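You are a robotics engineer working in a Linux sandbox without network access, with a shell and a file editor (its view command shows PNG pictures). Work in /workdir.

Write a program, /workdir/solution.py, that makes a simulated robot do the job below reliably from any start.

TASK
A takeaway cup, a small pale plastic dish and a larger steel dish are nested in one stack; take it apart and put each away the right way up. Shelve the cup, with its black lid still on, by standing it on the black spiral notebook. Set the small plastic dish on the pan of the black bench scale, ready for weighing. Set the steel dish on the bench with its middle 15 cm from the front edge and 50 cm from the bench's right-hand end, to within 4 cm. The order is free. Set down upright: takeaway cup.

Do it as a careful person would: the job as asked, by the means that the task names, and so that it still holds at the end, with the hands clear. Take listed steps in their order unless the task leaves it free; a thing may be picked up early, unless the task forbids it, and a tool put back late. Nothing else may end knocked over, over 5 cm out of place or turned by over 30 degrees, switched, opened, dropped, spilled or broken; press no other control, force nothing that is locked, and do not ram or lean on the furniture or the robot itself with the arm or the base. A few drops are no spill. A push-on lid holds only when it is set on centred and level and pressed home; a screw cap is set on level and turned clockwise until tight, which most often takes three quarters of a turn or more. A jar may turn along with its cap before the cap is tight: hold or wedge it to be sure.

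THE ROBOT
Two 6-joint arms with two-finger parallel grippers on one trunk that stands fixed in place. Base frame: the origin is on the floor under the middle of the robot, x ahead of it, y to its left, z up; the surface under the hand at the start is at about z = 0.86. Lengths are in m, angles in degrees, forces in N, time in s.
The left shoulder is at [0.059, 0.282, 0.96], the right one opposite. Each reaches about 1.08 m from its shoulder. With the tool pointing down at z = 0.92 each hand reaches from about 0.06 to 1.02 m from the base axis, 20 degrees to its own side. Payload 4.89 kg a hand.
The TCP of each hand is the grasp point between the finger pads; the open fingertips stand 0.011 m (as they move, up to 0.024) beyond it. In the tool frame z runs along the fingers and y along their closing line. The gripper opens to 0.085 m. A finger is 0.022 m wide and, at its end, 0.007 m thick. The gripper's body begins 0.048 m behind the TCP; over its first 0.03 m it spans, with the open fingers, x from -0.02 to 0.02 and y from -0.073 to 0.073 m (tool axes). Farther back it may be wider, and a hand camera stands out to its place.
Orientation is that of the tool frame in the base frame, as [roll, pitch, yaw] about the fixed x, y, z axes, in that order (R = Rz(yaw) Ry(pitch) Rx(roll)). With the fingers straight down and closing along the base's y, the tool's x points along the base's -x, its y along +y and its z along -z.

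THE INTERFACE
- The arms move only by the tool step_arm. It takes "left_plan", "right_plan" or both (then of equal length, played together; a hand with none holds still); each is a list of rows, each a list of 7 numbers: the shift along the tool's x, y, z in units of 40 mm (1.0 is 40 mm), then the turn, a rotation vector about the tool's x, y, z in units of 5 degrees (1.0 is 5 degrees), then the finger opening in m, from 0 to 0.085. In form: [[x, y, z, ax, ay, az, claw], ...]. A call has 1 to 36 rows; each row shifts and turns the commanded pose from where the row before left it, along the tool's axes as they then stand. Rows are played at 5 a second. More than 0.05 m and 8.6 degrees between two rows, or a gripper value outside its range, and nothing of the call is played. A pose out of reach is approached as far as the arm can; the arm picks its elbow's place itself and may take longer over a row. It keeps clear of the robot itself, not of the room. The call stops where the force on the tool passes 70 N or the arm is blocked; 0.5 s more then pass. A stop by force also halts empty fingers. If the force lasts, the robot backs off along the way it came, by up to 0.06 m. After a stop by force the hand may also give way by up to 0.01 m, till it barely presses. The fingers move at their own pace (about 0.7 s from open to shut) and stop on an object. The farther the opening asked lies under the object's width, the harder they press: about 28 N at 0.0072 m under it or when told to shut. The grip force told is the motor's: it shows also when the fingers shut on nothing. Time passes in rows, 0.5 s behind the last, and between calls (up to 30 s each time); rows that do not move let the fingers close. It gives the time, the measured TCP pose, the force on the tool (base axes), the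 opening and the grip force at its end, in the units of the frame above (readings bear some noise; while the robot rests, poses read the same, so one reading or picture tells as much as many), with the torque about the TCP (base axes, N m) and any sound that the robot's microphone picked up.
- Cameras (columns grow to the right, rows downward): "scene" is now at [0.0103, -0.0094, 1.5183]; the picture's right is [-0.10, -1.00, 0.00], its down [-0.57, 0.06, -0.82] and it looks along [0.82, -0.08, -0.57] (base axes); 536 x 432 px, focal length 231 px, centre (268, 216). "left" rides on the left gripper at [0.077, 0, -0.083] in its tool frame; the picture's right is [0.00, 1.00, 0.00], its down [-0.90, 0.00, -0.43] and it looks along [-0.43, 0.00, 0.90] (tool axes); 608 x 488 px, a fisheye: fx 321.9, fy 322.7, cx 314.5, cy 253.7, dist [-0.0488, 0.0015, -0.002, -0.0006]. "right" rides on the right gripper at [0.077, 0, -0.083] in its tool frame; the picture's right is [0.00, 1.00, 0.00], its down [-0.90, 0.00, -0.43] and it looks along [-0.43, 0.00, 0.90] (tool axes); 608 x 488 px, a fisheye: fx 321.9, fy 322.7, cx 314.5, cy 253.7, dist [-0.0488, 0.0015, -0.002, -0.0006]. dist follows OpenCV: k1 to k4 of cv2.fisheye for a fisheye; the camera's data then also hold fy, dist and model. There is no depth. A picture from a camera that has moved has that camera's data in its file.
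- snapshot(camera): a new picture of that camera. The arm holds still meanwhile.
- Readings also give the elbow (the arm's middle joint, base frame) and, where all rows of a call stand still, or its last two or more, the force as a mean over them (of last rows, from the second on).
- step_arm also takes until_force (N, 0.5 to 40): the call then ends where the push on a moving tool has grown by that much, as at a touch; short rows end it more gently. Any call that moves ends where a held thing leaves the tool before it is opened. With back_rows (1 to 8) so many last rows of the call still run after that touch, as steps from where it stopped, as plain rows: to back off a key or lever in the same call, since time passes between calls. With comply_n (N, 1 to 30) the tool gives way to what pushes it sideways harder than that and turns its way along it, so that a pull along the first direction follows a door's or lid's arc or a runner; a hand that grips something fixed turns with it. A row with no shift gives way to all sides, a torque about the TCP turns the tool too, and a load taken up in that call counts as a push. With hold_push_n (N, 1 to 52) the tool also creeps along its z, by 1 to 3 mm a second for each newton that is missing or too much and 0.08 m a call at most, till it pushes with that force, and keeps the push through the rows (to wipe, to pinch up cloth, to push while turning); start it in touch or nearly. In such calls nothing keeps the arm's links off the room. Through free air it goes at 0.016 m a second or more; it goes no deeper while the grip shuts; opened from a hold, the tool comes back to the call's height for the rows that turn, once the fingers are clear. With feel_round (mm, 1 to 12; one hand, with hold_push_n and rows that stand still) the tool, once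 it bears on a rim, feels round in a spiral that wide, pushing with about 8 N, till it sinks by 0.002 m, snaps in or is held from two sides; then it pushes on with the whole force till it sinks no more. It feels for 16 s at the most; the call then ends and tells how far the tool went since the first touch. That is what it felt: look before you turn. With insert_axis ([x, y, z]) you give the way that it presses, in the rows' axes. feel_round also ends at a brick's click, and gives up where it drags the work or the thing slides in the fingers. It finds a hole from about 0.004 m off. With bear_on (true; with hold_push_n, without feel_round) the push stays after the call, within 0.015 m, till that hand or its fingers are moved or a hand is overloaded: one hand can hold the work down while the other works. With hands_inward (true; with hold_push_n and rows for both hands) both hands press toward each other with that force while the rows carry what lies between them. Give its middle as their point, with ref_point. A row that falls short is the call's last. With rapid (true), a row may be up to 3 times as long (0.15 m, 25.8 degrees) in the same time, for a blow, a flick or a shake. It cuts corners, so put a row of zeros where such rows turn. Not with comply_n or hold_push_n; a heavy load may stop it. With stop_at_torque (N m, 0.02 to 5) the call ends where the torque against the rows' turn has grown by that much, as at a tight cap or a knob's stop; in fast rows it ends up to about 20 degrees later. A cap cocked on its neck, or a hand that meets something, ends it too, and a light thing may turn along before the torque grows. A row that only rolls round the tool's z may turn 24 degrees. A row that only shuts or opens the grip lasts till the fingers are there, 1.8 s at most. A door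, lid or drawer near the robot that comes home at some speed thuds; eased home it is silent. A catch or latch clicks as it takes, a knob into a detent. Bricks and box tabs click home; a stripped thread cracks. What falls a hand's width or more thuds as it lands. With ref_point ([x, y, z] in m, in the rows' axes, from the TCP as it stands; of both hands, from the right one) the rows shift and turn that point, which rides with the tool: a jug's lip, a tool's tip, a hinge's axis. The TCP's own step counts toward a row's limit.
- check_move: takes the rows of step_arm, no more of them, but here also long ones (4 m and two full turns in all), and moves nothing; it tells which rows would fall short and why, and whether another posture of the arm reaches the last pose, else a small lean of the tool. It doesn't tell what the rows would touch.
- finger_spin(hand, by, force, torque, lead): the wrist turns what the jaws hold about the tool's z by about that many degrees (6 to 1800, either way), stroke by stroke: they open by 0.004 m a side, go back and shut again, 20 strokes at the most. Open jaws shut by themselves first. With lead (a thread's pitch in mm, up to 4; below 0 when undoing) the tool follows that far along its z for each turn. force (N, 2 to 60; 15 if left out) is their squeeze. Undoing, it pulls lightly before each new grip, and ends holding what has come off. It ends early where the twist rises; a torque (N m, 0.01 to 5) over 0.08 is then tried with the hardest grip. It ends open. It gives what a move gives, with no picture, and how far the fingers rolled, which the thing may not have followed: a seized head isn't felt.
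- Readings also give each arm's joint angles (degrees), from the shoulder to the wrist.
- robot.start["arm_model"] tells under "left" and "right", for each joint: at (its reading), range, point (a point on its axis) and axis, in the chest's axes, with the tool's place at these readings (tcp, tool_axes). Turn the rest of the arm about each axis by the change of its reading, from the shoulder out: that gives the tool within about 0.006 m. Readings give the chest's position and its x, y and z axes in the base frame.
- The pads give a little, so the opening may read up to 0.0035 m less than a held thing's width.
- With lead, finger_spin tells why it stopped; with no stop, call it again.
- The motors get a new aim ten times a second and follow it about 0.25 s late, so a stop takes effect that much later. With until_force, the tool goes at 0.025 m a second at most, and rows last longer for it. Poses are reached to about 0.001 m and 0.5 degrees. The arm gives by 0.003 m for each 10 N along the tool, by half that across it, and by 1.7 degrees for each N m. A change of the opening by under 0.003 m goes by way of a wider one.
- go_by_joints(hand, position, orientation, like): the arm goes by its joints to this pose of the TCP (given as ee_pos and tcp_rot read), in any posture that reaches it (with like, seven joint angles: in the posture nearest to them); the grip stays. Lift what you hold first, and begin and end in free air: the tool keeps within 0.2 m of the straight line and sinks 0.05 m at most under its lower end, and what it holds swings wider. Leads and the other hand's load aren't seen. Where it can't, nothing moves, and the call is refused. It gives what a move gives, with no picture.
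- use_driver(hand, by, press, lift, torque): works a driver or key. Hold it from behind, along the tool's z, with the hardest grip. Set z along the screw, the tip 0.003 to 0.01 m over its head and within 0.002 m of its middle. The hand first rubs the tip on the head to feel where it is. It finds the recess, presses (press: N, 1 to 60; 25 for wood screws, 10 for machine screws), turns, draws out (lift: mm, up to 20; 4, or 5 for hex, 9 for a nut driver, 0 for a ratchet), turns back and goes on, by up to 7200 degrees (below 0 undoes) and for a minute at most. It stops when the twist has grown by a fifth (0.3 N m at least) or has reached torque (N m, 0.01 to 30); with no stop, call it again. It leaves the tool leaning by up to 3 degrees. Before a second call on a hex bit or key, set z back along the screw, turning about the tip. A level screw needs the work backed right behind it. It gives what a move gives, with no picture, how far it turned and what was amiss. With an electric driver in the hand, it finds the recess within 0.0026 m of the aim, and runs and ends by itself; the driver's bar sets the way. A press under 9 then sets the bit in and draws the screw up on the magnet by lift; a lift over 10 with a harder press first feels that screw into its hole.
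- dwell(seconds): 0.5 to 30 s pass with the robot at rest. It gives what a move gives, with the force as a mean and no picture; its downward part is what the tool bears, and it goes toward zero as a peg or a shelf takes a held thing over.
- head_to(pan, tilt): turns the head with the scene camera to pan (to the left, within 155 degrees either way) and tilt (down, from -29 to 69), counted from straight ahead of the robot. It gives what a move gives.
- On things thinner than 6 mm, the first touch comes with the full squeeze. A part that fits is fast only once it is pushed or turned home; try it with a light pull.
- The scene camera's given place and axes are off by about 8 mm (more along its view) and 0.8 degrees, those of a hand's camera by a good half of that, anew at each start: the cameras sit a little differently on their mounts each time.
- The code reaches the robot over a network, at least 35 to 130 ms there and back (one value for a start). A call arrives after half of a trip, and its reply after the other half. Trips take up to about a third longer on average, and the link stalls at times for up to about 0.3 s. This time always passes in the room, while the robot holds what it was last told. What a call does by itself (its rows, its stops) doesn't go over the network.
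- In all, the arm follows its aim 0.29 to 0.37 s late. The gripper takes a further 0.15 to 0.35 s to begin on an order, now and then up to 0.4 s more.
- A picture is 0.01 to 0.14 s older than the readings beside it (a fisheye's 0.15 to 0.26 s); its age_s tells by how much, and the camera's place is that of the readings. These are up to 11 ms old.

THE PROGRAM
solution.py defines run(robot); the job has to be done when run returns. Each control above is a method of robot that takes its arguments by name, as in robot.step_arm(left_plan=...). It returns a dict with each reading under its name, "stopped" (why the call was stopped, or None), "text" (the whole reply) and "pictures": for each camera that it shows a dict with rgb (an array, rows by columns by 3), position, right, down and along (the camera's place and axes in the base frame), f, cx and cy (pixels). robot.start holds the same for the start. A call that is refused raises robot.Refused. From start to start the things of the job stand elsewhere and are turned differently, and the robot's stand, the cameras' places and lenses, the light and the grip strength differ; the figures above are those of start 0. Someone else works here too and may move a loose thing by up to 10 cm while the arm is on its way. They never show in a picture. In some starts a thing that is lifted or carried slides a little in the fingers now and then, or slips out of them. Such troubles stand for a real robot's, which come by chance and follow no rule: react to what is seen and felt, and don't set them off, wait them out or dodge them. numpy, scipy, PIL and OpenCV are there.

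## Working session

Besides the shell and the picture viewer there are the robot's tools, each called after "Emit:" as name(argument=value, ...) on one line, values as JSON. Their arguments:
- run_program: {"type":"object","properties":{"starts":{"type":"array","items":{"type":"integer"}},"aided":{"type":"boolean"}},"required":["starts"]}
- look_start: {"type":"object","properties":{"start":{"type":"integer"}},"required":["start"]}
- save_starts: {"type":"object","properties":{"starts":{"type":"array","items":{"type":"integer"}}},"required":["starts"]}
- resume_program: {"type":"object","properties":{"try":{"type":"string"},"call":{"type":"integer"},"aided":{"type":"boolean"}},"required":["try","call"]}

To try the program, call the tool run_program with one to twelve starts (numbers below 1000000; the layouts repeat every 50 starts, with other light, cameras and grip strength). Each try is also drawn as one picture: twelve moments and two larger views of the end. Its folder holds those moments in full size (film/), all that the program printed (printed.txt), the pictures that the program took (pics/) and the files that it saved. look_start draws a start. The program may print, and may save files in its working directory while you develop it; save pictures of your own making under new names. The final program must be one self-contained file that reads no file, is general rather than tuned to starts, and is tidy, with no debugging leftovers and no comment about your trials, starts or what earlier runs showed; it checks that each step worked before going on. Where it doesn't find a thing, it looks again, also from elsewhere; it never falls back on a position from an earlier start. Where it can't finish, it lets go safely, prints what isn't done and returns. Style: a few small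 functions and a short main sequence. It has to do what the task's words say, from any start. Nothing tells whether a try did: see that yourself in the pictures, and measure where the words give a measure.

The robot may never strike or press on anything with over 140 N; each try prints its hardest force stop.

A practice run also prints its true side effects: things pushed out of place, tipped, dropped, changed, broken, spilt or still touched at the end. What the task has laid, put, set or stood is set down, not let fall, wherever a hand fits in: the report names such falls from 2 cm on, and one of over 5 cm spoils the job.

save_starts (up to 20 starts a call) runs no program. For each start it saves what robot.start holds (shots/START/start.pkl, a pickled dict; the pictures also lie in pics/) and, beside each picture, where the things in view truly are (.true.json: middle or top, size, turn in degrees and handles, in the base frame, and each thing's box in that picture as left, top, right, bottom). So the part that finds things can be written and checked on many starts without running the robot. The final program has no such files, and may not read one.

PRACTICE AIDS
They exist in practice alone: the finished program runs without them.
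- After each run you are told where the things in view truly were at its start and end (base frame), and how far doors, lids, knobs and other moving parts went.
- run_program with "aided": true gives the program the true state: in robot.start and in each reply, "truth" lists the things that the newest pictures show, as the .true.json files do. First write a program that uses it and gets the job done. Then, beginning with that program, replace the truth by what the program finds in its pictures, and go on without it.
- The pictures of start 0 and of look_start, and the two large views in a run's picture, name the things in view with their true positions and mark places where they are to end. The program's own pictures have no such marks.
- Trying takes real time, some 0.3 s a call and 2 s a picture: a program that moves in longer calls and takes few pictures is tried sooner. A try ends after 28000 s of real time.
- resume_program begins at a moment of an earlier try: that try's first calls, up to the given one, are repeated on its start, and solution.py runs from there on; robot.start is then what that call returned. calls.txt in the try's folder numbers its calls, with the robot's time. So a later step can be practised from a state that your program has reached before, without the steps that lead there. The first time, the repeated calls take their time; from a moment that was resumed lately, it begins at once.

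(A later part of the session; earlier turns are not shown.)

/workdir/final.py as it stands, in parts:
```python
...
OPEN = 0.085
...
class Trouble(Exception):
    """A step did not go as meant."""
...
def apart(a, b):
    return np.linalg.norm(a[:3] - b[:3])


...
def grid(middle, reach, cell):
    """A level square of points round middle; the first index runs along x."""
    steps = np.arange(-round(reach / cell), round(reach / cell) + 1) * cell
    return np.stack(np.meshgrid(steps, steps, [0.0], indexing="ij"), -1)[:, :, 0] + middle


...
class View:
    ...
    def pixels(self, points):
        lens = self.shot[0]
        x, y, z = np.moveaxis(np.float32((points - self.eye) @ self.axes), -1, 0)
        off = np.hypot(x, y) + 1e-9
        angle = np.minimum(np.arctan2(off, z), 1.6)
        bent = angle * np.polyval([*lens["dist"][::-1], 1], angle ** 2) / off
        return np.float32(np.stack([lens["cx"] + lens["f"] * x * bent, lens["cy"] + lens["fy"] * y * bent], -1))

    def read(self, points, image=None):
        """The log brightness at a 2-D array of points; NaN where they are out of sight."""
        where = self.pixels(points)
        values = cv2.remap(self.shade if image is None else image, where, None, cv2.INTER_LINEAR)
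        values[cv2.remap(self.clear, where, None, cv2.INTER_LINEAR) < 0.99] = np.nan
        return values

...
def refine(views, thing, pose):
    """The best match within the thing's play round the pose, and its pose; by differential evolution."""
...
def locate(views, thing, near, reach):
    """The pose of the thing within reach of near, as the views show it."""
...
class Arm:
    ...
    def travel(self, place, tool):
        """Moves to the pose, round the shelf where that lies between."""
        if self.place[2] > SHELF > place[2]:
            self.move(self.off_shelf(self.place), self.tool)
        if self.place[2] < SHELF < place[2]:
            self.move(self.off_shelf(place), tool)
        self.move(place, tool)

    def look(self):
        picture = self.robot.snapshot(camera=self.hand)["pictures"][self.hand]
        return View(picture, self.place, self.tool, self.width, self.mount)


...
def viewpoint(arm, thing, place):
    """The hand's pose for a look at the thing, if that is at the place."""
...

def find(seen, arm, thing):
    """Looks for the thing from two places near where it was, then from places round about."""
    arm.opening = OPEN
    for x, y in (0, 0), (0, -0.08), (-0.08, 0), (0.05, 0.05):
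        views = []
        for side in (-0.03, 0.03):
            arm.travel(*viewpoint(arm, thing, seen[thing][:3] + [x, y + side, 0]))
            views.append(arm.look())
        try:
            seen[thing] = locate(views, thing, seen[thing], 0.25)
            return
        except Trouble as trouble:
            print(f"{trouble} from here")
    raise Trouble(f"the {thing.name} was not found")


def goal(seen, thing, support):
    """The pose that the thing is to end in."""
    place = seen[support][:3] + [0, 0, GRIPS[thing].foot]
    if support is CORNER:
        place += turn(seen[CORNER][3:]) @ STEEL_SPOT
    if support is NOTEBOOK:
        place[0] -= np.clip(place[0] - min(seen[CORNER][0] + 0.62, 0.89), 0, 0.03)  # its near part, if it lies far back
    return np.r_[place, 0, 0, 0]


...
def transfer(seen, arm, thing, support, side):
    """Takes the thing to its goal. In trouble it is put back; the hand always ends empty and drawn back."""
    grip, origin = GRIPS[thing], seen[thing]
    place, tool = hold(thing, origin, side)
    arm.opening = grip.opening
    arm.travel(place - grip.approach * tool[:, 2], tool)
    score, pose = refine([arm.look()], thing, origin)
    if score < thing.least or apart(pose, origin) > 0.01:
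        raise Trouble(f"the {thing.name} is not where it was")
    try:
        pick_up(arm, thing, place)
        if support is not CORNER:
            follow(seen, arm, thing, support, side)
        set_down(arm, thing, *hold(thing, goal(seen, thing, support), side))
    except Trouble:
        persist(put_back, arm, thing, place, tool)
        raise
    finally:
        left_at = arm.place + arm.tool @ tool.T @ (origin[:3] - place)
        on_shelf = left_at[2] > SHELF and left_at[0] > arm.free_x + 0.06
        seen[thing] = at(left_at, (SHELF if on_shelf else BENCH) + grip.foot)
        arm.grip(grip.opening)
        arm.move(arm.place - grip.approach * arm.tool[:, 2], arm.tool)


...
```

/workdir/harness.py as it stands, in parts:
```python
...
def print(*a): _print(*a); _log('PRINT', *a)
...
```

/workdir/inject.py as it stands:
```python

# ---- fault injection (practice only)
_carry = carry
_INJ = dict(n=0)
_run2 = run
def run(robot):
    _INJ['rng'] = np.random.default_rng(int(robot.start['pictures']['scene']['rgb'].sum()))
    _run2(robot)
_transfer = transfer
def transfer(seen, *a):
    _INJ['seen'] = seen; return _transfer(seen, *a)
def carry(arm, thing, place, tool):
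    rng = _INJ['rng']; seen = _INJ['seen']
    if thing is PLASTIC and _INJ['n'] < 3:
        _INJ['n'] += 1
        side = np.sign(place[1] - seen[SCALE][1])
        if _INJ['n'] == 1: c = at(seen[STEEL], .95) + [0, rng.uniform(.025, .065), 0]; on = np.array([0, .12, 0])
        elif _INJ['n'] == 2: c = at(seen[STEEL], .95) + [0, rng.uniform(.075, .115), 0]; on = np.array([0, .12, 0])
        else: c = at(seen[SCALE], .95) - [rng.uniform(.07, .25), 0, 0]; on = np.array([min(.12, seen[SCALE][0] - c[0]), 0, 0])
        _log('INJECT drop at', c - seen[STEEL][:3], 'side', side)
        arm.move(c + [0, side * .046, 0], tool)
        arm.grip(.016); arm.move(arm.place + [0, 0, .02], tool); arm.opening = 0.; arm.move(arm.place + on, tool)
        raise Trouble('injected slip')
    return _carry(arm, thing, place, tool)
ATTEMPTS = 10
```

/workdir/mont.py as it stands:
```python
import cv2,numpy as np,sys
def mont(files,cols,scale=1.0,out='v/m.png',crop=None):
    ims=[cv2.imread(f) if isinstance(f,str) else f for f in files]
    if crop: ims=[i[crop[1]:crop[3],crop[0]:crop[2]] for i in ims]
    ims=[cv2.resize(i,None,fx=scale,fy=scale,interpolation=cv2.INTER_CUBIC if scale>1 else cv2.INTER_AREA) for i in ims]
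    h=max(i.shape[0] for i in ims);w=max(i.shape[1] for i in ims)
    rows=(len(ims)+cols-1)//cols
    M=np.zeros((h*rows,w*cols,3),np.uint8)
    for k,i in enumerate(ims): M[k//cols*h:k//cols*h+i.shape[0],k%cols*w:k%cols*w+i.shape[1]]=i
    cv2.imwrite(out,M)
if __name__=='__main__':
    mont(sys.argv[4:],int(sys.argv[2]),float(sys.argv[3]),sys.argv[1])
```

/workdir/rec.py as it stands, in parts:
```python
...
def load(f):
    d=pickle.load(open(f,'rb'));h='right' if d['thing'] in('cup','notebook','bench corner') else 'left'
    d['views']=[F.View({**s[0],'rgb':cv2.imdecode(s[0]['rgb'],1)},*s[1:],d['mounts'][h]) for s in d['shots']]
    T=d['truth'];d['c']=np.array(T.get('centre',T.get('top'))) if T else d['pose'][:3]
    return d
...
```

Emit:
run_program(starts=[66,69,70,72,80,82], aided=true)

```text
start 66: the program ran to its end; ended at 494 s after 237 calls; force stops 0; side effects: none; picture: runs/011_start66/film.png
truly, at the start (base frame, m): takeaway cup middle [0.35, -0.12, 0.915], turned -90.0 degrees; notebook middle [0.741, -0.325, 1.392], turned 175.0 degrees; mint dish middle [0.35, -0.12, 0.885], turned -90.0 degrees; scale pan top [0.705, 0.14, 0.889], turned -90.0 degrees; steel parts dish middle [0.35, -0.12, 0.881], turned -90.0 degrees; lab bench top top [0.35, 0.35, 0.86], turned -90.0 degrees; 100 ohm resistor strip middle [0.77, 0.345, 1.399], turned -95.0 degrees; 220 ohm resistor strip middle [0.78, 0.249, 1.399], turned -90.0 degrees; bottom second small parts cabinet drawer middle [0.785, 0.249, 1.415], slid to 0.0 (shut 0.0, open 0.125); bottom left small parts cabinet drawer middle [0.785, 0.346, 1.415], slid to 0.0 (shut 0.0, open 0.125); cell test button middle [0.53, 0.308, 0.891], slid to -0.0 (shut 0.0, open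 0.002); tester spring contact middle [0.505, 0.345, 0.894], slid to -0.0 (shut 0.0, open 0.005); 330 ohm resistor strip middle [0.79, 0.151, 1.399], turned -85.0 degrees; flux remover bottle trigger middle [0.81, -0.249, 1.04], turned to -0.0 degrees (shut 0.0, open 20.0); bottom third small parts cabinet drawer middle [0.785, 0.152, 1.415], slid to 0.0 (shut 0.0, open 0.125); lid middle [0.352, -0.12, 0.955], turned -90.0 degrees
truly, at the end (base frame, m): takeaway cup middle [0.743, -0.325, 1.436], turned 178.0 degrees; notebook middle [0.741, -0.325, 1.392], turned 175.0 degrees; mint dish middle [0.704, 0.139, 0.9], turned -103.0 degrees; scale pan top [0.705, 0.14, 0.889], turned -90.0 degrees; steel parts dish middle [0.352, 0.086, 0.881], turned -90.0 degrees; lab bench top top [0.35, 0.35, 0.86], turned -90.0 degrees; tester spring contact middle [0.505, 0.345, 0.894], slid to -0.0 (shut 0.0, open 0.005); 680 ohm resistor strip middle [0.5, 0.43, 0.861], turned -73.0 degrees; cell test button middle [0.53, 0.308, 0.891], slid to -0.0 (shut 0.0, open 0.002); cell tester middle [0.53, 0.33, 0.88], turned -90.0 degrees; insulating tape middle [0.58, 0.44, 0.869], turned -90.0 degrees; rechargeable aa cell middle [0.515, 0.235, 0.867], turned -18.0 degrees; pliers middle [0.513, 0.578, 0.868], turned -80.0 degrees; rechargeable aa cell middle [0.5, 0.2, 0.867], turned 8.0 degrees; charger spring contact middle [0.665, 0.33, 0.896], slid to -0.0 (shut 0.0, open 0.005); fume fan switch middle [0.666, 0.47, 0.882], turned to -12.0 degrees (shut -12.0, open 12.0)
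truly, parts that move: bottom second small parts cabinet drawer slides from 0 (shut) to 125 (open) mm: 0 at the start, 0 to 0 on the way, 0 at the end; bottom left small parts cabinet drawer slides from 0 (shut) to 125 (open) mm: 0 at the start, 0 to 0 on the way, 0 at the end; cell test button slides from 0 (shut) to 2 (open) mm: -0 at the start, -0 to -0 on the way, -0 at the end; tester spring contact slides from 0 (shut) to 5 (open) mm: -0 at the start, -0 to -0 on the way, -0 at the end; flux remover bottle trigger turns from 0 (shut) to 20 (open) degrees: -0 at the start, -0 to -0 on the way, -0 at the end; bottom third small parts cabinet drawer slides from 0 (shut) to 125 (open) mm: 0 at the start, 0 to 0 on the way, 0 at the end; scale power button slides from 0 (shut) to 2 (open) mm: -0 at the start, -0 to -0 on the way, -0 at the end; scale tare button slides from 0 (shut) to 2 (open) mm: -0 at the start, -0 to -0 on the way, -0 at the end
the cup is not where it was
injected: put back
the plastic dish is not where it was
stopped in row 11 (left hand): the held thing left the tool; the commanded pose is now the measured one
injected: put back
stopped in row 15 (left hand): the held thing left the tool; the commanded pose is now the measured one
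the scale is not to be seen
the steel dish is not where it was
stopped in row 11 (left hand): the held thing left the tool; the commanded pose is now the measured one

start 69: the program ran to its end; ended at 464 s after 210 calls; force stops 0; side effects: none; picture: runs/011_start69/film.png
truly, at the start (base frame, m): takeaway cup middle [0.35, -0.12, 0.915], turned -90.0 degrees; notebook middle [0.814, -0.216, 1.392], turned 90.0 degrees; mint dish middle [0.35, -0.12, 0.885], turned -90.0 degrees; scale pan top [0.705, 0.14, 0.889], turned -90.0 degrees; steel parts dish middle [0.35, -0.12, 0.881], turned -90.0 degrees; lab bench top top [0.35, 0.35, 0.86], turned -90.0 degrees; 220 ohm resistor strip middle [0.78, 0.249, 1.399], turned -90.0 degrees; bottom second small parts cabinet drawer middle [0.785, 0.249, 1.415], slid to 0.0 (shut 0.0, open 0.125); bottom left small parts cabinet drawer middle [0.785, 0.346, 1.415], slid to 0.0 (shut 0.0, open 0.125); cell test button middle [0.53, 0.308, 0.891], slid to -0.0 (shut 0.0, open 0.002); tester spring contact middle [0.505, 0.345, 0.894], slid to -0.0 (shut 0.0, open 0.005); 330 ohm resistor strip middle [0.79, 0.151, 1.399], turned -85.0 degrees; flux remover bottle trigger middle [0.81, -0.249, 1.04], turned to -0.0 degrees (shut 0.0, open 20.0); bottom third small parts cabinet drawer middle [0.785, 0.152, 1.415], slid to 0.0 (shut 0.0, open 0.125); lid middle [0.352, -0.12, 0.955], turned -90.0 degrees; cell tester middle [0.53, 0.33, 0.88], turned -90.0 degrees
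truly, at the end (base frame, m): takeaway cup middle [0.814, -0.215, 1.436], turned -174.0 degrees; notebook middle [0.814, -0.216, 1.392], turned 90.0 degrees; mint dish middle [0.706, 0.14, 0.9], turned -90.0 degrees; scale pan top [0.705, 0.14, 0.889], turned -90.0 degrees; steel parts dish middle [0.351, 0.085, 0.881], turned -90.0 degrees; lab bench top top [0.35, 0.35, 0.86], turned -90.0 degrees; tester spring contact middle [0.505, 0.345, 0.894], slid to -0.0 (shut 0.0, open 0.005); 680 ohm resistor strip middle [0.5, 0.43, 0.861], turned -73.0 degrees; cell test button middle [0.53, 0.308, 0.891], slid to -0.0 (shut 0.0, open 0.002); cell tester middle [0.53, 0.33, 0.88], turned -90.0 degrees; insulating tape middle [0.58, 0.44, 0.869], turned -90.0 degrees; rechargeable aa cell middle [0.515, 0.235, 0.867], turned -18.0 degrees; pliers middle [0.513, 0.578, 0.868], turned -80.0 degrees; rechargeable aa cell middle [0.5, 0.2, 0.867], turned 8.0 degrees; charger spring contact middle [0.665, 0.33, 0.896], slid to -0.0 (shut 0.0, open 0.005); fume fan switch middle [0.666, 0.47, 0.882], turned to -12.0 degrees (shut -12.0, open 12.0)
truly, parts that move: bottom second small parts cabinet drawer slides from 0 (shut) to 125 (open) mm: 0 at the start, 0 to 0 on the way, 0 at the end; bottom left small parts cabinet drawer slides from 0 (shut) to 125 (open) mm: 0 at the start, 0 to 0 on the way, 0 at the end; cell test button slides from 0 (shut) to 2 (open) mm: -0 at the start, -0 to -0 on the way, -0 at the end; tester spring contact slides from 0 (shut) to 5 (open) mm: -0 at the start, -0 to -0 on the way, -0 at the end; flux remover bottle trigger turns from 0 (shut) to 20 (open) degrees: -0 at the start, -0 to -0 on the way, -0 at the end; bottom third small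 parts cabinet drawer slides from 0 (shut) to 125 (open) mm: 0 at the start, 0 to 0 on the way, 0 at the end; scale power button slides from 0 (shut) to 2 (open) mm: -0 at the start, -0 to -0 on the way, -0 at the end; scale tare button slides from 0 (shut) to 2 (open) mm: -0 at the start, -0 to -0 on the way, -0 at the end
the cup is not where it was
injected: put back
the plastic dish is not where it was
injected: put back
the steel dish is not where it was

start 70: the program ran to its end; ended at 498 s after 231 calls; force stops 0; side effects: none; picture: runs/011_start70/film.png
truly, at the start (base frame, m): takeaway cup middle [0.35, -0.12, 0.915], turned -90.0 degrees; notebook middle [0.75, -0.35, 1.392], turned -100.0 degrees; mint dish middle [0.35, -0.12, 0.885], turned -90.0 degrees; scale pan top [0.705, 0.14, 0.889], turned -90.0 degrees; steel parts dish middle [0.35, -0.12, 0.881], turned -90.0 degrees; lab bench top top [0.35, 0.35, 0.86], turned -90.0 degrees; 100 ohm resistor strip middle [0.77, 0.345, 1.399], turned -95.0 degrees; 220 ohm resistor strip middle [0.78, 0.249, 1.399], turned -90.0 degrees; bottom second small parts cabinet drawer middle [0.785, 0.249, 1.415], slid to 0.0 (shut 0.0, open 0.125); bottom left small parts cabinet drawer middle [0.785, 0.346, 1.415], slid to 0.0 (shut 0.0, open 0.125); cell test button middle [0.53, 0.308, 0.891], slid to -0.0 (shut 0.0, open 0.002); tester spring contact middle [0.505, 0.345, 0.894], slid to -0.0 (shut 0.0, open 0.005); 330 ohm resistor strip middle [0.79, 0.151, 1.399], turned -85.0 degrees; flux remover bottle trigger middle [0.81, -0.249, 1.04], turned to -0.0 degrees (shut 0.0, open 20.0); bottom third small parts cabinet drawer middle [0.785, 0.152, 1.415], slid to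 0.0 (shut 0.0, open 0.125); lid middle [0.352, -0.12, 0.955], turned -90.0 degrees
truly, at the end (base frame, m): takeaway cup middle [0.75, -0.351, 1.436], turned 177.0 degrees; notebook middle [0.75, -0.35, 1.392], turned -100.0 degrees; mint dish middle [0.703, 0.142, 0.9], turned -91.0 degrees; scale pan top [0.705, 0.14, 0.889], turned -90.0 degrees; steel parts dish middle [0.353, 0.086, 0.881], turned -92.0 degrees; lab bench top top [0.35, 0.35, 0.86], turned -90.0 degrees; tester spring contact middle [0.505, 0.345, 0.894], slid to -0.0 (shut 0.0, open 0.005); 680 ohm resistor strip middle [0.5, 0.43, 0.861], turned -73.0 degrees; cell test button middle [0.53, 0.308, 0.891], slid to -0.0 (shut 0.0, open 0.002); cell tester middle [0.53, 0.33, 0.88], turned -90.0 degrees; insulating tape middle [0.58, 0.44, 0.869], turned -90.0 degrees; rechargeable aa cell middle [0.515, 0.235, 0.867], turned -18.0 degrees; pliers middle [0.513, 0.578, 0.868], turned -80.0 degrees; rechargeable aa cell middle [0.5, 0.2, 0.867], turned 8.0 degrees; charger spring contact middle [0.665, 0.33, 0.896], slid to -0.0 (shut 0.0, open 0.005); fume fan switch middle [0.666, 0.47, 0.882], turned to -12.0 degrees (shut -12.0, open 12.0)
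truly, parts that move: bottom second small parts cabinet drawer slides from 0 (shut) to 125 (open) mm: 0 at the start, 0 to 0 on the way, 0 at the end; bottom left small parts cabinet drawer slides from 0 (shut) to 125 (open) mm: 0 at the start, 0 to 0 on the way, 0 at the end; cell test button slides from 0 (shut) to 2 (open) mm: -0 at the start, -0 to -0 on the way, -0 at the end; tester spring contact slides from 0 (shut) to 5 (open) mm: -0 at the start, -0 to -0 on the way, -0 at the end; flux remover bottle trigger turns from 0 (shut) to 20 (open) degrees: -0 at the start, -0 to -0 on the way, -0 at the end; bottom third small parts cabinet drawer slides from 0 (shut) to 125 (open) mm: 0 at the start, 0 to 0 on the way, 0 at the end; scale power button slides from 0 (shut) to 2 (open) mm: -0 at the start, -0 to -0 on the way, -0 at the end; scale tare button slides from 0 (shut) to 2 (open) mm: -0 at the start, -0 to -0 on the way, -0 at the end
the cup is not where it was
injected: put back
the plastic dish is not where it was
injected: put back
the scale is not to be seen
the steel dish is not where it was

start 72: the program ran to its end; ended at 454 s after 216 calls; force stops 0; side effects: none; picture: runs/011_start72/film.png
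truly, at the start (base frame, m): takeaway cup middle [0.45, -0.12, 0.915], turned -90.0 degrees; notebook middle [0.888, -0.195, 1.392], turned 143.0 degrees; mint dish middle [0.45, -0.12, 0.885], turned -90.0 degrees; scale pan top [0.805, 0.14, 0.889], turned -90.0 degrees; steel parts dish middle [0.45, -0.12, 0.881], turned -90.0 degrees; lab bench top top [0.45, 0.35, 0.86], turned -90.0 degrees; lid middle [0.452, -0.12, 0.955], turned -90.0 degrees; cell test button middle [0.63, 0.308, 0.891], slid to -0.0 (shut 0.0, open 0.002); cell tester middle [0.63, 0.33, 0.88], turned -90.0 degrees; rechargeable aa cell middle [0.615, 0.235, 0.867], turned -18.0 degrees; rechargeable aa cell middle [0.6, 0.2, 0.867], turned 8.0 degrees; sponge middle [0.61, -0.17, 0.876]; rechargeable aa cell middle [0.595, 0.145, 0.867], turned 40.0 degrees; 100 ohm resistor strip middle [0.87, 0.345, 1.399], turned -95.0 degrees; 220 ohm resistor strip middle [0.88, 0.249, 1.399], turned -90.0 degrees; rechargeable aa cell middle [0.65, 0.16, 0.867], turned -65.0 degrees
truly, at the end (base frame, m): takeaway cup middle [0.886, -0.196, 1.436], turned -175.0 degrees; notebook middle [0.888, -0.195, 1.392], turned 144.0 degrees; mint dish middle [0.805, 0.139, 0.9], turned -91.0 degrees; scale pan top [0.805, 0.14, 0.889], turned -90.0 degrees; steel parts dish middle [0.45, 0.086, 0.881], turned -91.0 degrees; lab bench top top [0.45, 0.35, 0.86], turned -90.0 degrees; tester spring contact middle [0.605, 0.345, 0.894], slid to -0.0 (shut 0.0, open 0.005); 680 ohm resistor strip middle [0.6, 0.43, 0.861], turned -73.0 degrees; cell test button middle [0.63, 0.308, 0.891], slid to -0.0 (shut 0.0, open 0.002); cell tester middle [0.63, 0.33, 0.88], turned -90.0 degrees; rechargeable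 aa cell middle [0.615, 0.235, 0.867], turned -18.0 degrees; insulating tape middle [0.68, 0.44, 0.869], turned -90.0 degrees; pliers middle [0.613, 0.578, 0.868], turned -80.0 degrees; rechargeable aa cell middle [0.6, 0.2, 0.867], turned 8.0 degrees; rechargeable aa cell middle [0.595, 0.145, 0.867], turned 40.0 degrees; rechargeable aa cell middle [0.65, 0.16, 0.867], turned -65.0 degrees
truly, parts that move: cell test button slides from 0 (shut) to 2 (open) mm: -0 at the start, -0 to -0 on the way, -0 at the end; scale power button slides from 0 (shut) to 2 (open) mm: -0 at the start, -0 to -0 on the way, -0 at the end; scale tare button slides from 0 (shut) to 2 (open) mm: -0 at the start, -0 to -0 on the way, -0 at the end; tester spring contact slides from 0 (shut) to 5 (open) mm: -0 at the start, -0 to -0 on the way, -0 at the end; third right small parts cabinet drawer slides from 0 (shut) to 125 (open) mm: 0 at the start, 0 to 0 on the way, 0 at the end; bottom right small parts cabinet drawer slides from 0 (shut) to 125 (open) mm: 0 at the start, 0 to 0 on the way, 0 at the end; second right small parts cabinet drawer slides from 0 (shut) to 125 (open) mm: 0 at the start, 0 to 0 on the way, 0 at the end; charger spring contact slides from 0 (shut) to 5 (open) mm: -0 at the start, -0 to -0 on the way, -0 at the end
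the cup is not where it was
injected: put back
the fingers met something on their way to the plastic dish
injected: put back
the fingers did not close on the steel dish

start 80: the program ran to its end; ended at 520 s after 248 calls; force stops 0; side effects: none; picture: runs/011_start80/film.png
truly, at the start (base frame, m): takeaway cup middle [0.4, -0.07, 0.915], turned -90.0 degrees; notebook middle [0.823, -0.087, 1.392], turned 55.0 degrees; mint dish middle [0.4, -0.07, 0.885], turned -90.0 degrees; scale pan top [0.755, 0.19, 0.889], turned -90.0 degrees; steel parts dish middle [0.4, -0.07, 0.881], turned -90.0 degrees; lab bench top top [0.4, 0.4, 0.86], turned -90.0 degrees; cell test button middle [0.58, 0.358, 0.891], slid to -0.0 (shut 0.0, open 0.002); tester spring contact middle [0.555, 0.395, 0.894], slid to -0.0 (shut 0.0, open 0.005); lid middle [0.402, -0.07, 0.955], turned -90.0 degrees; rechargeable aa cell middle [0.55, 0.25, 0.867], turned 8.0 degrees; rechargeable aa cell middle [0.565, 0.285, 0.867], turned -18.0 degrees; bottom second small parts cabinet drawer middle [0.835, 0.299, 1.415], slid to 0.0 (shut 0.0, open 0.125); cell tester middle [0.58, 0.38, 0.88], turned -90.0 degrees; rechargeable aa cell middle [0.545, 0.195, 0.867], turned 40.0 degrees; rechargeable aa cell middle [0.6, 0.21, 0.867], turned -65.0 degrees; bottom third small parts cabinet drawer middle [0.835, 0.202, 1.415], slid to 0.0 (shut 0.0, open 0.125)
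truly, at the end (base frame, m): takeaway cup middle [0.829, -0.084, 1.436], turned -164.0 degrees; notebook middle [0.823, -0.087, 1.392], turned 55.0 degrees; mint dish middle [0.755, 0.189, 0.9], turned -99.0 degrees; scale pan top [0.755, 0.19, 0.889], turned -90.0 degrees; steel parts dish middle [0.402, 0.137, 0.881], turned -92.0 degrees; lab bench top top [0.4, 0.4, 0.86], turned -90.0 degrees; tester spring contact middle [0.555, 0.395, 0.894], slid to -0.0 (shut 0.0, open 0.005); cell test button middle [0.58, 0.358, 0.891], slid to -0.0 (shut 0.0, open 0.002); cell tester middle [0.58, 0.38, 0.88], turned -90.0 degrees; 680 ohm resistor strip middle [0.55, 0.48, 0.861], turned -73.0 degrees; rechargeable aa cell middle [0.565, 0.285, 0.867], turned -18.0 degrees; rechargeable aa cell middle [0.55, 0.25, 0.867], turned 8.0 degrees; insulating tape middle [0.63, 0.49, 0.869], turned -90.0 degrees; rechargeable aa cell middle [0.545, 0.195, 0.867], turned 40.0 degrees; rechargeable aa cell middle [0.6, 0.21, 0.867], turned -65.0 degrees; pliers middle [0.563, 0.628, 0.868], turned -80.0 degrees
truly, parts that move: cell test button slides from 0 (shut) to 2 (open) mm: -0 at the start, -0 to -0 on the way, -0 at the end; tester spring contact slides from 0 (shut) to 5 (open) mm: -0 at the start, -0 to -0 on the way, -0 at the end; bottom second small parts cabinet drawer slides from 0 (shut) to 125 (open) mm: 0 at the start, 0 to 0 on the way, 0 at the end; bottom third small parts cabinet drawer slides from 0 (shut) to 125 (open) mm: 0 at the start, 0 to 0 on the way, 0 at the end; scale tare button slides from 0 (shut) to 2 (open) mm: -0 at the start, -0 to -0 on the way, -0 at the end; scale power button slides from 0 (shut) to 2 (open) mm: -0 at the start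, -0 to -0 on the way, -0 at the end; fan rotor turns from 0 (shut) to 360 (open) degrees: 0 at the start, 0 to 0 on the way, 0 at the end; charger spring contact slides from 0 (shut) to 5 (open) mm: -0 at the start, -0 to -0 on the way, -0 at the end
the cup is not where it was
injected: put back
the plastic dish is not where it was
stopped in row 11 (left hand): the held thing left the tool; the commanded pose is now the measured one
the fingers met something on their way to the plastic dish
the scale is not to be seen
the fingers met something on their way to the plastic dish
the steel dish is not where it was

start 82: the program ran to its end; ended at 405 s after 201 calls; force stops 0; side effects: none; picture: runs/011_start82/film.png
truly, at the start (base frame, m): takeaway cup middle [0.45, 0.03, 0.915], turned -90.0 degrees; notebook middle [0.811, -0.103, 1.392], turned 129.0 degrees; mint dish middle [0.45, 0.03, 0.885], turned -90.0 degrees; scale pan top [0.805, 0.29, 0.889], turned -90.0 degrees; steel parts dish middle [0.45, 0.03, 0.881], turned -90.0 degrees; lab bench top top [0.45, 0.5, 0.86], turned -90.0 degrees; rechargeable aa cell middle [0.595, 0.295, 0.867], turned 40.0 degrees; lid middle [0.452, 0.03, 0.955], turned -90.0 degrees; rechargeable aa cell middle [0.6, 0.35, 0.867], turned 8.0 degrees; cross screwdriver middle [0.6, 0.15, 0.875], turned -85.0 degrees; rechargeable aa cell middle [0.65, 0.31, 0.867], turned -65.0 degrees; rechargeable aa cell middle [0.615, 0.385, 0.867], turned -18.0 degrees; cell test button middle [0.63, 0.458, 0.891], slid to -0.0 (shut 0.0, open 0.002); scale tare button middle [0.727, 0.26, 0.888], slid to -0.0 (shut 0.0, open 0.002); scale power button middle [0.727, 0.32, 0.888], slid to -0.0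 (shut 0.0, open 0.002); tester spring contact middle [0.605, 0.495, 0.894], slid to -0.0 (shut 0.0, open 0.005)
truly, at the end (base frame, m): takeaway cup middle [0.815, -0.099, 1.436], turned -165.0 degrees; notebook middle [0.811, -0.103, 1.392], turned 129.0 degrees; mint dish middle [0.803, 0.29, 0.9], turned -84.0 degrees; scale pan top [0.805, 0.29, 0.889], turned -90.0 degrees; steel parts dish middle [0.447, 0.233, 0.881], turned -90.0 degrees; lab bench top top [0.45, 0.5, 0.86], turned -90.0 degrees; rechargeable aa cell middle [0.6, 0.35, 0.867], turned 8.0 degrees; tester spring contact middle [0.605, 0.495, 0.894], slid to -0.0 (shut 0.0, open 0.005); rechargeable aa cell middle [0.615, 0.385, 0.867], turned -18.0 degrees; cell test button middle [0.63, 0.458, 0.891], slid to -0.0 (shut 0.0, open 0.002); rechargeable aa cell middle [0.595, 0.295, 0.867], turned 40.0 degrees; cell tester middle [0.63, 0.48, 0.88], turned -90.0 degrees; rechargeable aa cell middle [0.65, 0.31, 0.867], turned -65.0 degrees; 680 ohm resistor strip middle [0.6, 0.58, 0.861], turned -73.0 degrees; cross screwdriver middle [0.6, 0.15, 0.875], turned -85.0 degrees; scale power button middle [0.727, 0.32, 0.888], slid to -0.0 (shut 0.0, open 0.002)
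truly, parts that move: cell test button slides from 0 (shut) to 2 (open) mm: -0 at the start, -0 to -0 on the way, -0 at the end; scale tare button slides from 0 (shut) to 2 (open) mm: -0 at the start, -0 to -0 on the way, -0 at the end; scale power button slides from 0 (shut) to 2 (open) mm: -0 at the start, -0 to -0 on the way, -0 at the end; tester spring contact slides from 0 (shut) to 5 (open) mm: -0 at the start, -0 to -0 on the way, -0 at the end; third right small parts cabinet drawer slides from 0 (shut) to 125 (open) mm: 0 at the start, 0 to 0 on the way, 0 at the end; bottom right small parts cabinet drawer slides from 0 (shut) to 125 (open) mm: 0 at the start, 0 to 0 on the way, 0 at the end; second right small parts cabinet drawer slides from 0 (shut) to 125 (open) mm: 0 at the start, 0 to 0 on the way, 0 at the end; charger spring contact slides from 0 (shut) to 5 (open) mm: -0 at the start, -0 to -0 on the way, -0 at the end
the cup is not where it was
injected: put back
the plastic dish is not where it was
stopped in row 1 (left hand): the held thing left the tool; the commanded pose is now the measured one
the steel dish is not where it was
```

```bash
cd /workdir && grep -E "INJECT|\* notebook" runs/011_start72/log.txt | cut -c1-120; python - <<'E'
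import glob,re,numpy as np
for r in sorted(glob.glob('runs/011*')):
    L=[l for l in open(r+'/log.txt') if l.startswith('#')]
    F=[np.linalg.norm(eval(re.search(r'F (\[.*?\])',l)[1])) for l in L];i=np.argmax(F);print(r,'%.1f'%F[i],L[i][:110])
E
for s in 80 82 66; do echo == $s; python - $s <<'E'
import sys,re
last='';st='';c=''
for l in open('runs/011_start%s/log.txt'%sys.argv[1]):
    if '* mint' in l: last=l.strip()[12:]
    if '* steel' in l: st=l.strip()[19:42]
    if l.startswith('#') and 'stopped' in l: c=l[:60]
    if l.startswith('LOC plastic'): print('  ',l[22:33],'|',last,st)
    if l.startswith('PRINT') and 'cup' not in l: print('  ',l.strip()[:50],c if 'stop' in l or 'met' in l else '')
E
done
```

```text
      * notebook [0.888, -0.195, 1.392] 143.0 0 [1.386, 1.399]
INJECT thing off [ 0.4766 -0.1057  0.9515  0.      0.      0.    ]
INJECT support off [ 0.9313 -0.125   1.399   0.      0.      0.933 ]
      * notebook [0.888, -0.195, 1.392] 144.0 0 [1.386, 1.399]
INJECT thing off [ 0.4528 -0.1046  0.8937 -0.0003 -0.0599  0.    ]
INJECT support off [ 0.8073  0.23    0.889   0.      0.     -0.0023]
INJECT thing off [ 0.455  -0.0945  0.9018 -0.0097 -0.0079  0.    ]
runs/011_start66 3.8 #202 left n 5  t 422.0 [0.3486, -0.036, 0.9246] [159.9, 0.2, -179.9] F [0.2, 0.0, -3.8] w 0.0051 26.1 q [49.2,
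runs/011_start69 3.4 #178 left n 21 U t 396.6 [0.3506, 0.1588, 0.9044] [-159.8, -0.2, -179.7] F [0.1, 0.6, -3.3] w 0.0054 36.1 q [8
runs/011_start70 4.4 #112 left n 8 U t 251.3 [0.3495, -0.0724, 0.9099] [179.9, -0.3, 179.6] F [-0.9, -3.6, 2.3] w 0.0155 0.1 q [45.
runs/011_start72 3.7 #46 right n 5  t 108.5 [0.4503, -0.121, 0.9212] [179.8, -62.9, 110.0] F [-0.8, 0.4, 3.6] w 0.0643 28.4 q [-4.7
runs/011_start80 3.2 #216 left n 20 U t 455.8 [0.4019, 0.2101, 0.9048] [-159.8, 0.0, -179.9] F [-0.1, -0.7, -3.1] w 0.0053 27.2 q [
runs/011_start82 3.4 #167 left n 11  t 341.0 [0.4481, 0.3067, 0.923] [-159.7, -0.4, 179.8] F [-0.1, -1.5, -3.1] w 0.0053 35.4 q [-1
== 80
   PRINT injected: put back 
   score 0.95  | [0.4, -0.07, 0.885] -90.0 0 [0.874, 0.896] [0.4, -0.07, 0.881] -90
   PRINT the plastic dish is not where it was 
   score 0.96  | [0.4, -0.07, 0.885] -90.0 0 [0.874, 0.896] [0.4, -0.07, 0.881] -90
   PRINT stopped in row 11 (left hand): the held thin #115 left n 13  t 261.0 [0.3985, 0.2181, 0.9477] [-179.7, 0.
   score 0.88  | [0.399, 0.068, 0.871] -92.0 0 [0.86, 0.882] [0.4, -0.07, 0.881] -90
   PRINT the fingers met something on their way to th #128 left n 9 U t 285.0 [0.399, 0.0226, 0.9204] [-179.8, 0.2
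   score 0.92  | [0.399, 0.068, 0.871] -92.0 0 [0.86, 0.882] [0.4, -0.07, 0.881] -90
   PRINT the scale is not to be seen 
   score 0.92  | [0.398, 0.067, 0.871] -98.0 0 [0.86, 0.882] [0.4, -0.07, 0.881] -90
   PRINT the fingers met something on their way to th #166 left n 9 U t 361.8 [0.3983, 0.1123, 0.906] [179.9, 0.2,
   score 0.91  | [0.449, 0.098, 0.871] -99.0 0 [0.86, 0.882] [0.4, -0.07, 0.881] -90
   score 0.94  | [0.755, 0.189, 0.9] -99.0 0 [0.889, 0.911] [0.4, -0.07, 0.881] -90
   PRINT the steel dish is not where it was 
   score 0.94  | [0.755, 0.189, 0.9] -99.0 0 [0.889, 0.911] [0.402, 0.137, 0.881] -
== 82
   PRINT injected: put back 
   score 0.96  | [0.45, 0.03, 0.885] -90.0 0 [0.874, 0.896] [0.45, 0.03, 0.881] -90
   PRINT the plastic dish is not where it was 
   score 0.96  | [0.45, 0.03, 0.885] -90.0 0 [0.874, 0.896] [0.45, 0.03, 0.881] -90
   PRINT stopped in row 1 (left hand): the held thing #115 left n 13  t 249.3 [0.4487, 0.0774, 0.9496] [180.0, 0.0
   score 0.96  | [0.449, 0.041, 0.885] -91.0 0 [0.874, 0.896] [0.45, 0.03, 0.881] -90
   score 0.95  | [0.803, 0.29, 0.9] -84.0 0 [0.889, 0.911] [0.449, 0.033, 0.881] -
   PRINT the steel dish is not where it was 
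   score 0.94  | [0.803, 0.29, 0.9] -84.0 0 [0.889, 0.911] [0.447, 0.233, 0.881] -
== 66
   PRINT injected: put back 
   score 0.96  | [0.35, -0.12, 0.885] -90.0 0 [0.874, 0.896] [0.35, -0.12, 0.881] -9
   PRINT the plastic dish is not where it was 
   score 0.96  | [0.35, -0.12, 0.885] -90.0 0 [0.874, 0.896] [0.35, -0.12, 0.881] -9
   PRINT stopped in row 11 (left hand): the held thin #121 left n 13  t 274.2 [0.3475, -0.049, 0.9544] [179.8, 0.0
   PRINT injected: put back 
   score 0.88  | [0.345, 0.041, 0.871] -99.0 0 [0.86, 0.882] [0.35, -0.12, 0.881] -9
   PRINT stopped in row 15 (left hand): the held thin #142 left n 15  t 315.8 [0.345, 0.0271, 0.9532] [179.6, -0.2
   PRINT the scale is not to be seen 
   score 0.92  | [0.387, 0.072, 0.871] -102.0 0 [0.86, 0.882] [0.35, -0.12, 0.881] -9
   score 0.95  | [0.704, 0.139, 0.9] -103.0 0 [0.889, 0.911] [0.35, -0.12, 0.881] -9
   PRINT the steel dish is not where it was 
   PRINT stopped in row 11 (left hand): the held thin #191 left n 11  t 402.8 [0.3497, 0.158, 0.9243] [-159.6, -0.
   score 0.95  | [0.704, 0.139, 0.9] -103.0 0 [0.889, 0.911] [0.352, 0.086, 0.881] -
```

```bash
cd /workdir && python - <<'E'
from rec import *
ims=[]
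for r in (26,29,31,33):
    fs=sorted(glob.glob('runs/009_start%d/loc_*_plastic.pkl'%r));D=[pickle.load(open(f,'rb'))['pose'] for f in fs]
    k=[i for i,p in enumerate(D) if .05<D[-1][0]-p[0]<.27][0]
    for f in (fs[k],fs[-1]):
        v=load(f)['views'][1];P=F.grid(np.array([D[-1][0]-.17,D[-1][1]+.02,.867]),.13,.00075)[::-1,::-1]
        ims.append(cv2.remap(v.shot[0]['rgb'][:,:,::-1].copy(),v.pixels(P),None,cv2.INTER_CUBIC))
mont(ims[::2]+ims[1::2],4,1,'m.png')
E
```

```text
(no output)
```

View /workdir/m.png

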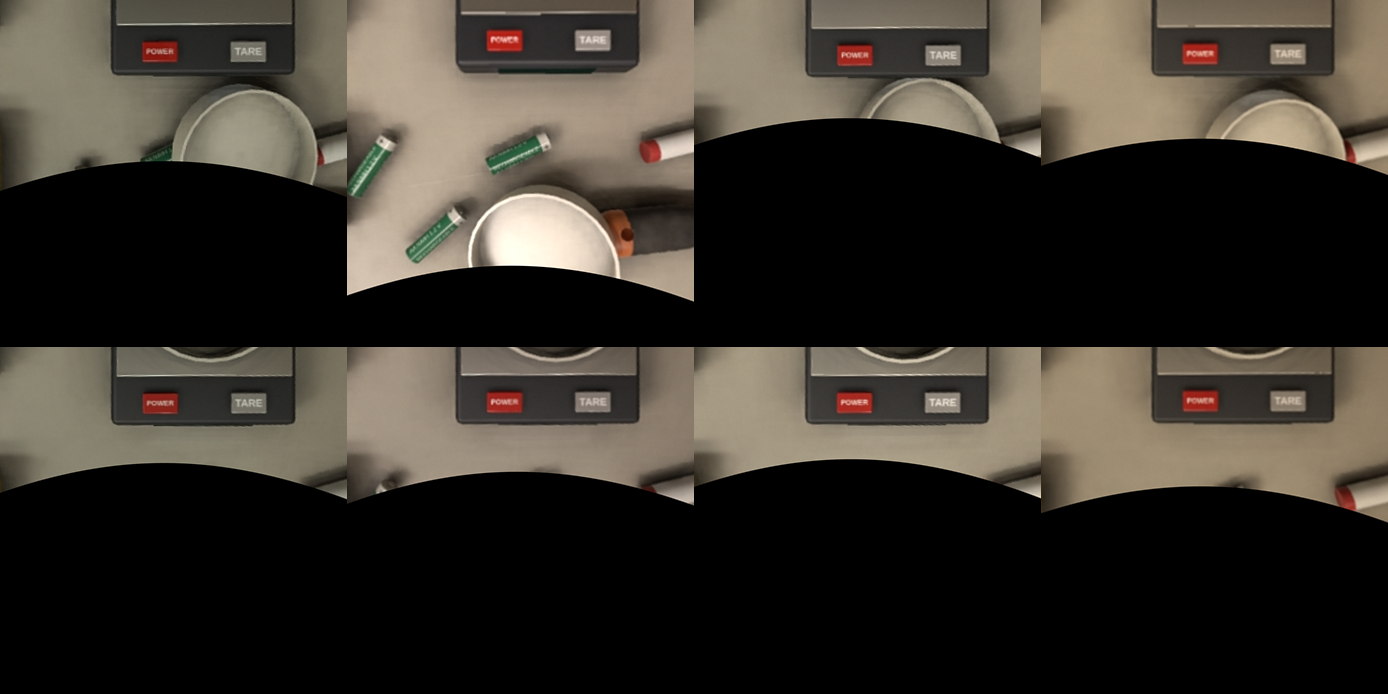

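```bash
cd /workdir && python - <<'E'
s=open('final.py').read()
a=s.index('def find(');b=s.index('def goal(')
s=s[:a]+'''def spot(arm, thing, place):
    """The thing's pose from two looks at the place."""
    views = []
    for side in (-0.03, 0.03):
        arm.travel(*viewpoint(arm, thing, place + [0, side, 0]))
        views.append(arm.look())
    return locate(views, thing, place, 0.25)


def find(seen, arm, thing):
    """Looks for the thing where it was, then round about; once more from close by if it turns up off to a side."""
    arm.opening = OPEN
    for place in seen[thing][:3] + [(0, 0, 0), (0, -0.08, 0), (-0.08, 0, 0), (0.05, 0.05, 0)]:
        try:
            pose = spot(arm, thing, place)
            seen[thing] = pose if apart(pose, place) < 0.06 else spot(arm, thing, pose[:3])
            return
        except Trouble as trouble:
            print(f"{trouble}; looking again")
    raise Trouble(f"the {thing.name} was not found")


'''+s[b:]
s=s.replace('''    score, pose = refine([arm.look()], thing, origin)
    if score < thing.least or apart(pose, origin) > 0.01:
''','''    if apart(locate([arm.look()], thing, origin, 0.03), origin) > 0.01:
''')
open('final.py','w').write(s)
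E
sed "s/_INJ\['n'\] < 3/_INJ['n'] < 2/; /^ATTEMPTS/d" inject.py > inject1.py; cat final.py harness.py inject1.py > solution.py; awk 'length>120{print FILENAME": "FNR": "length}' final.py
```

```text
final.py: 360: 122
```

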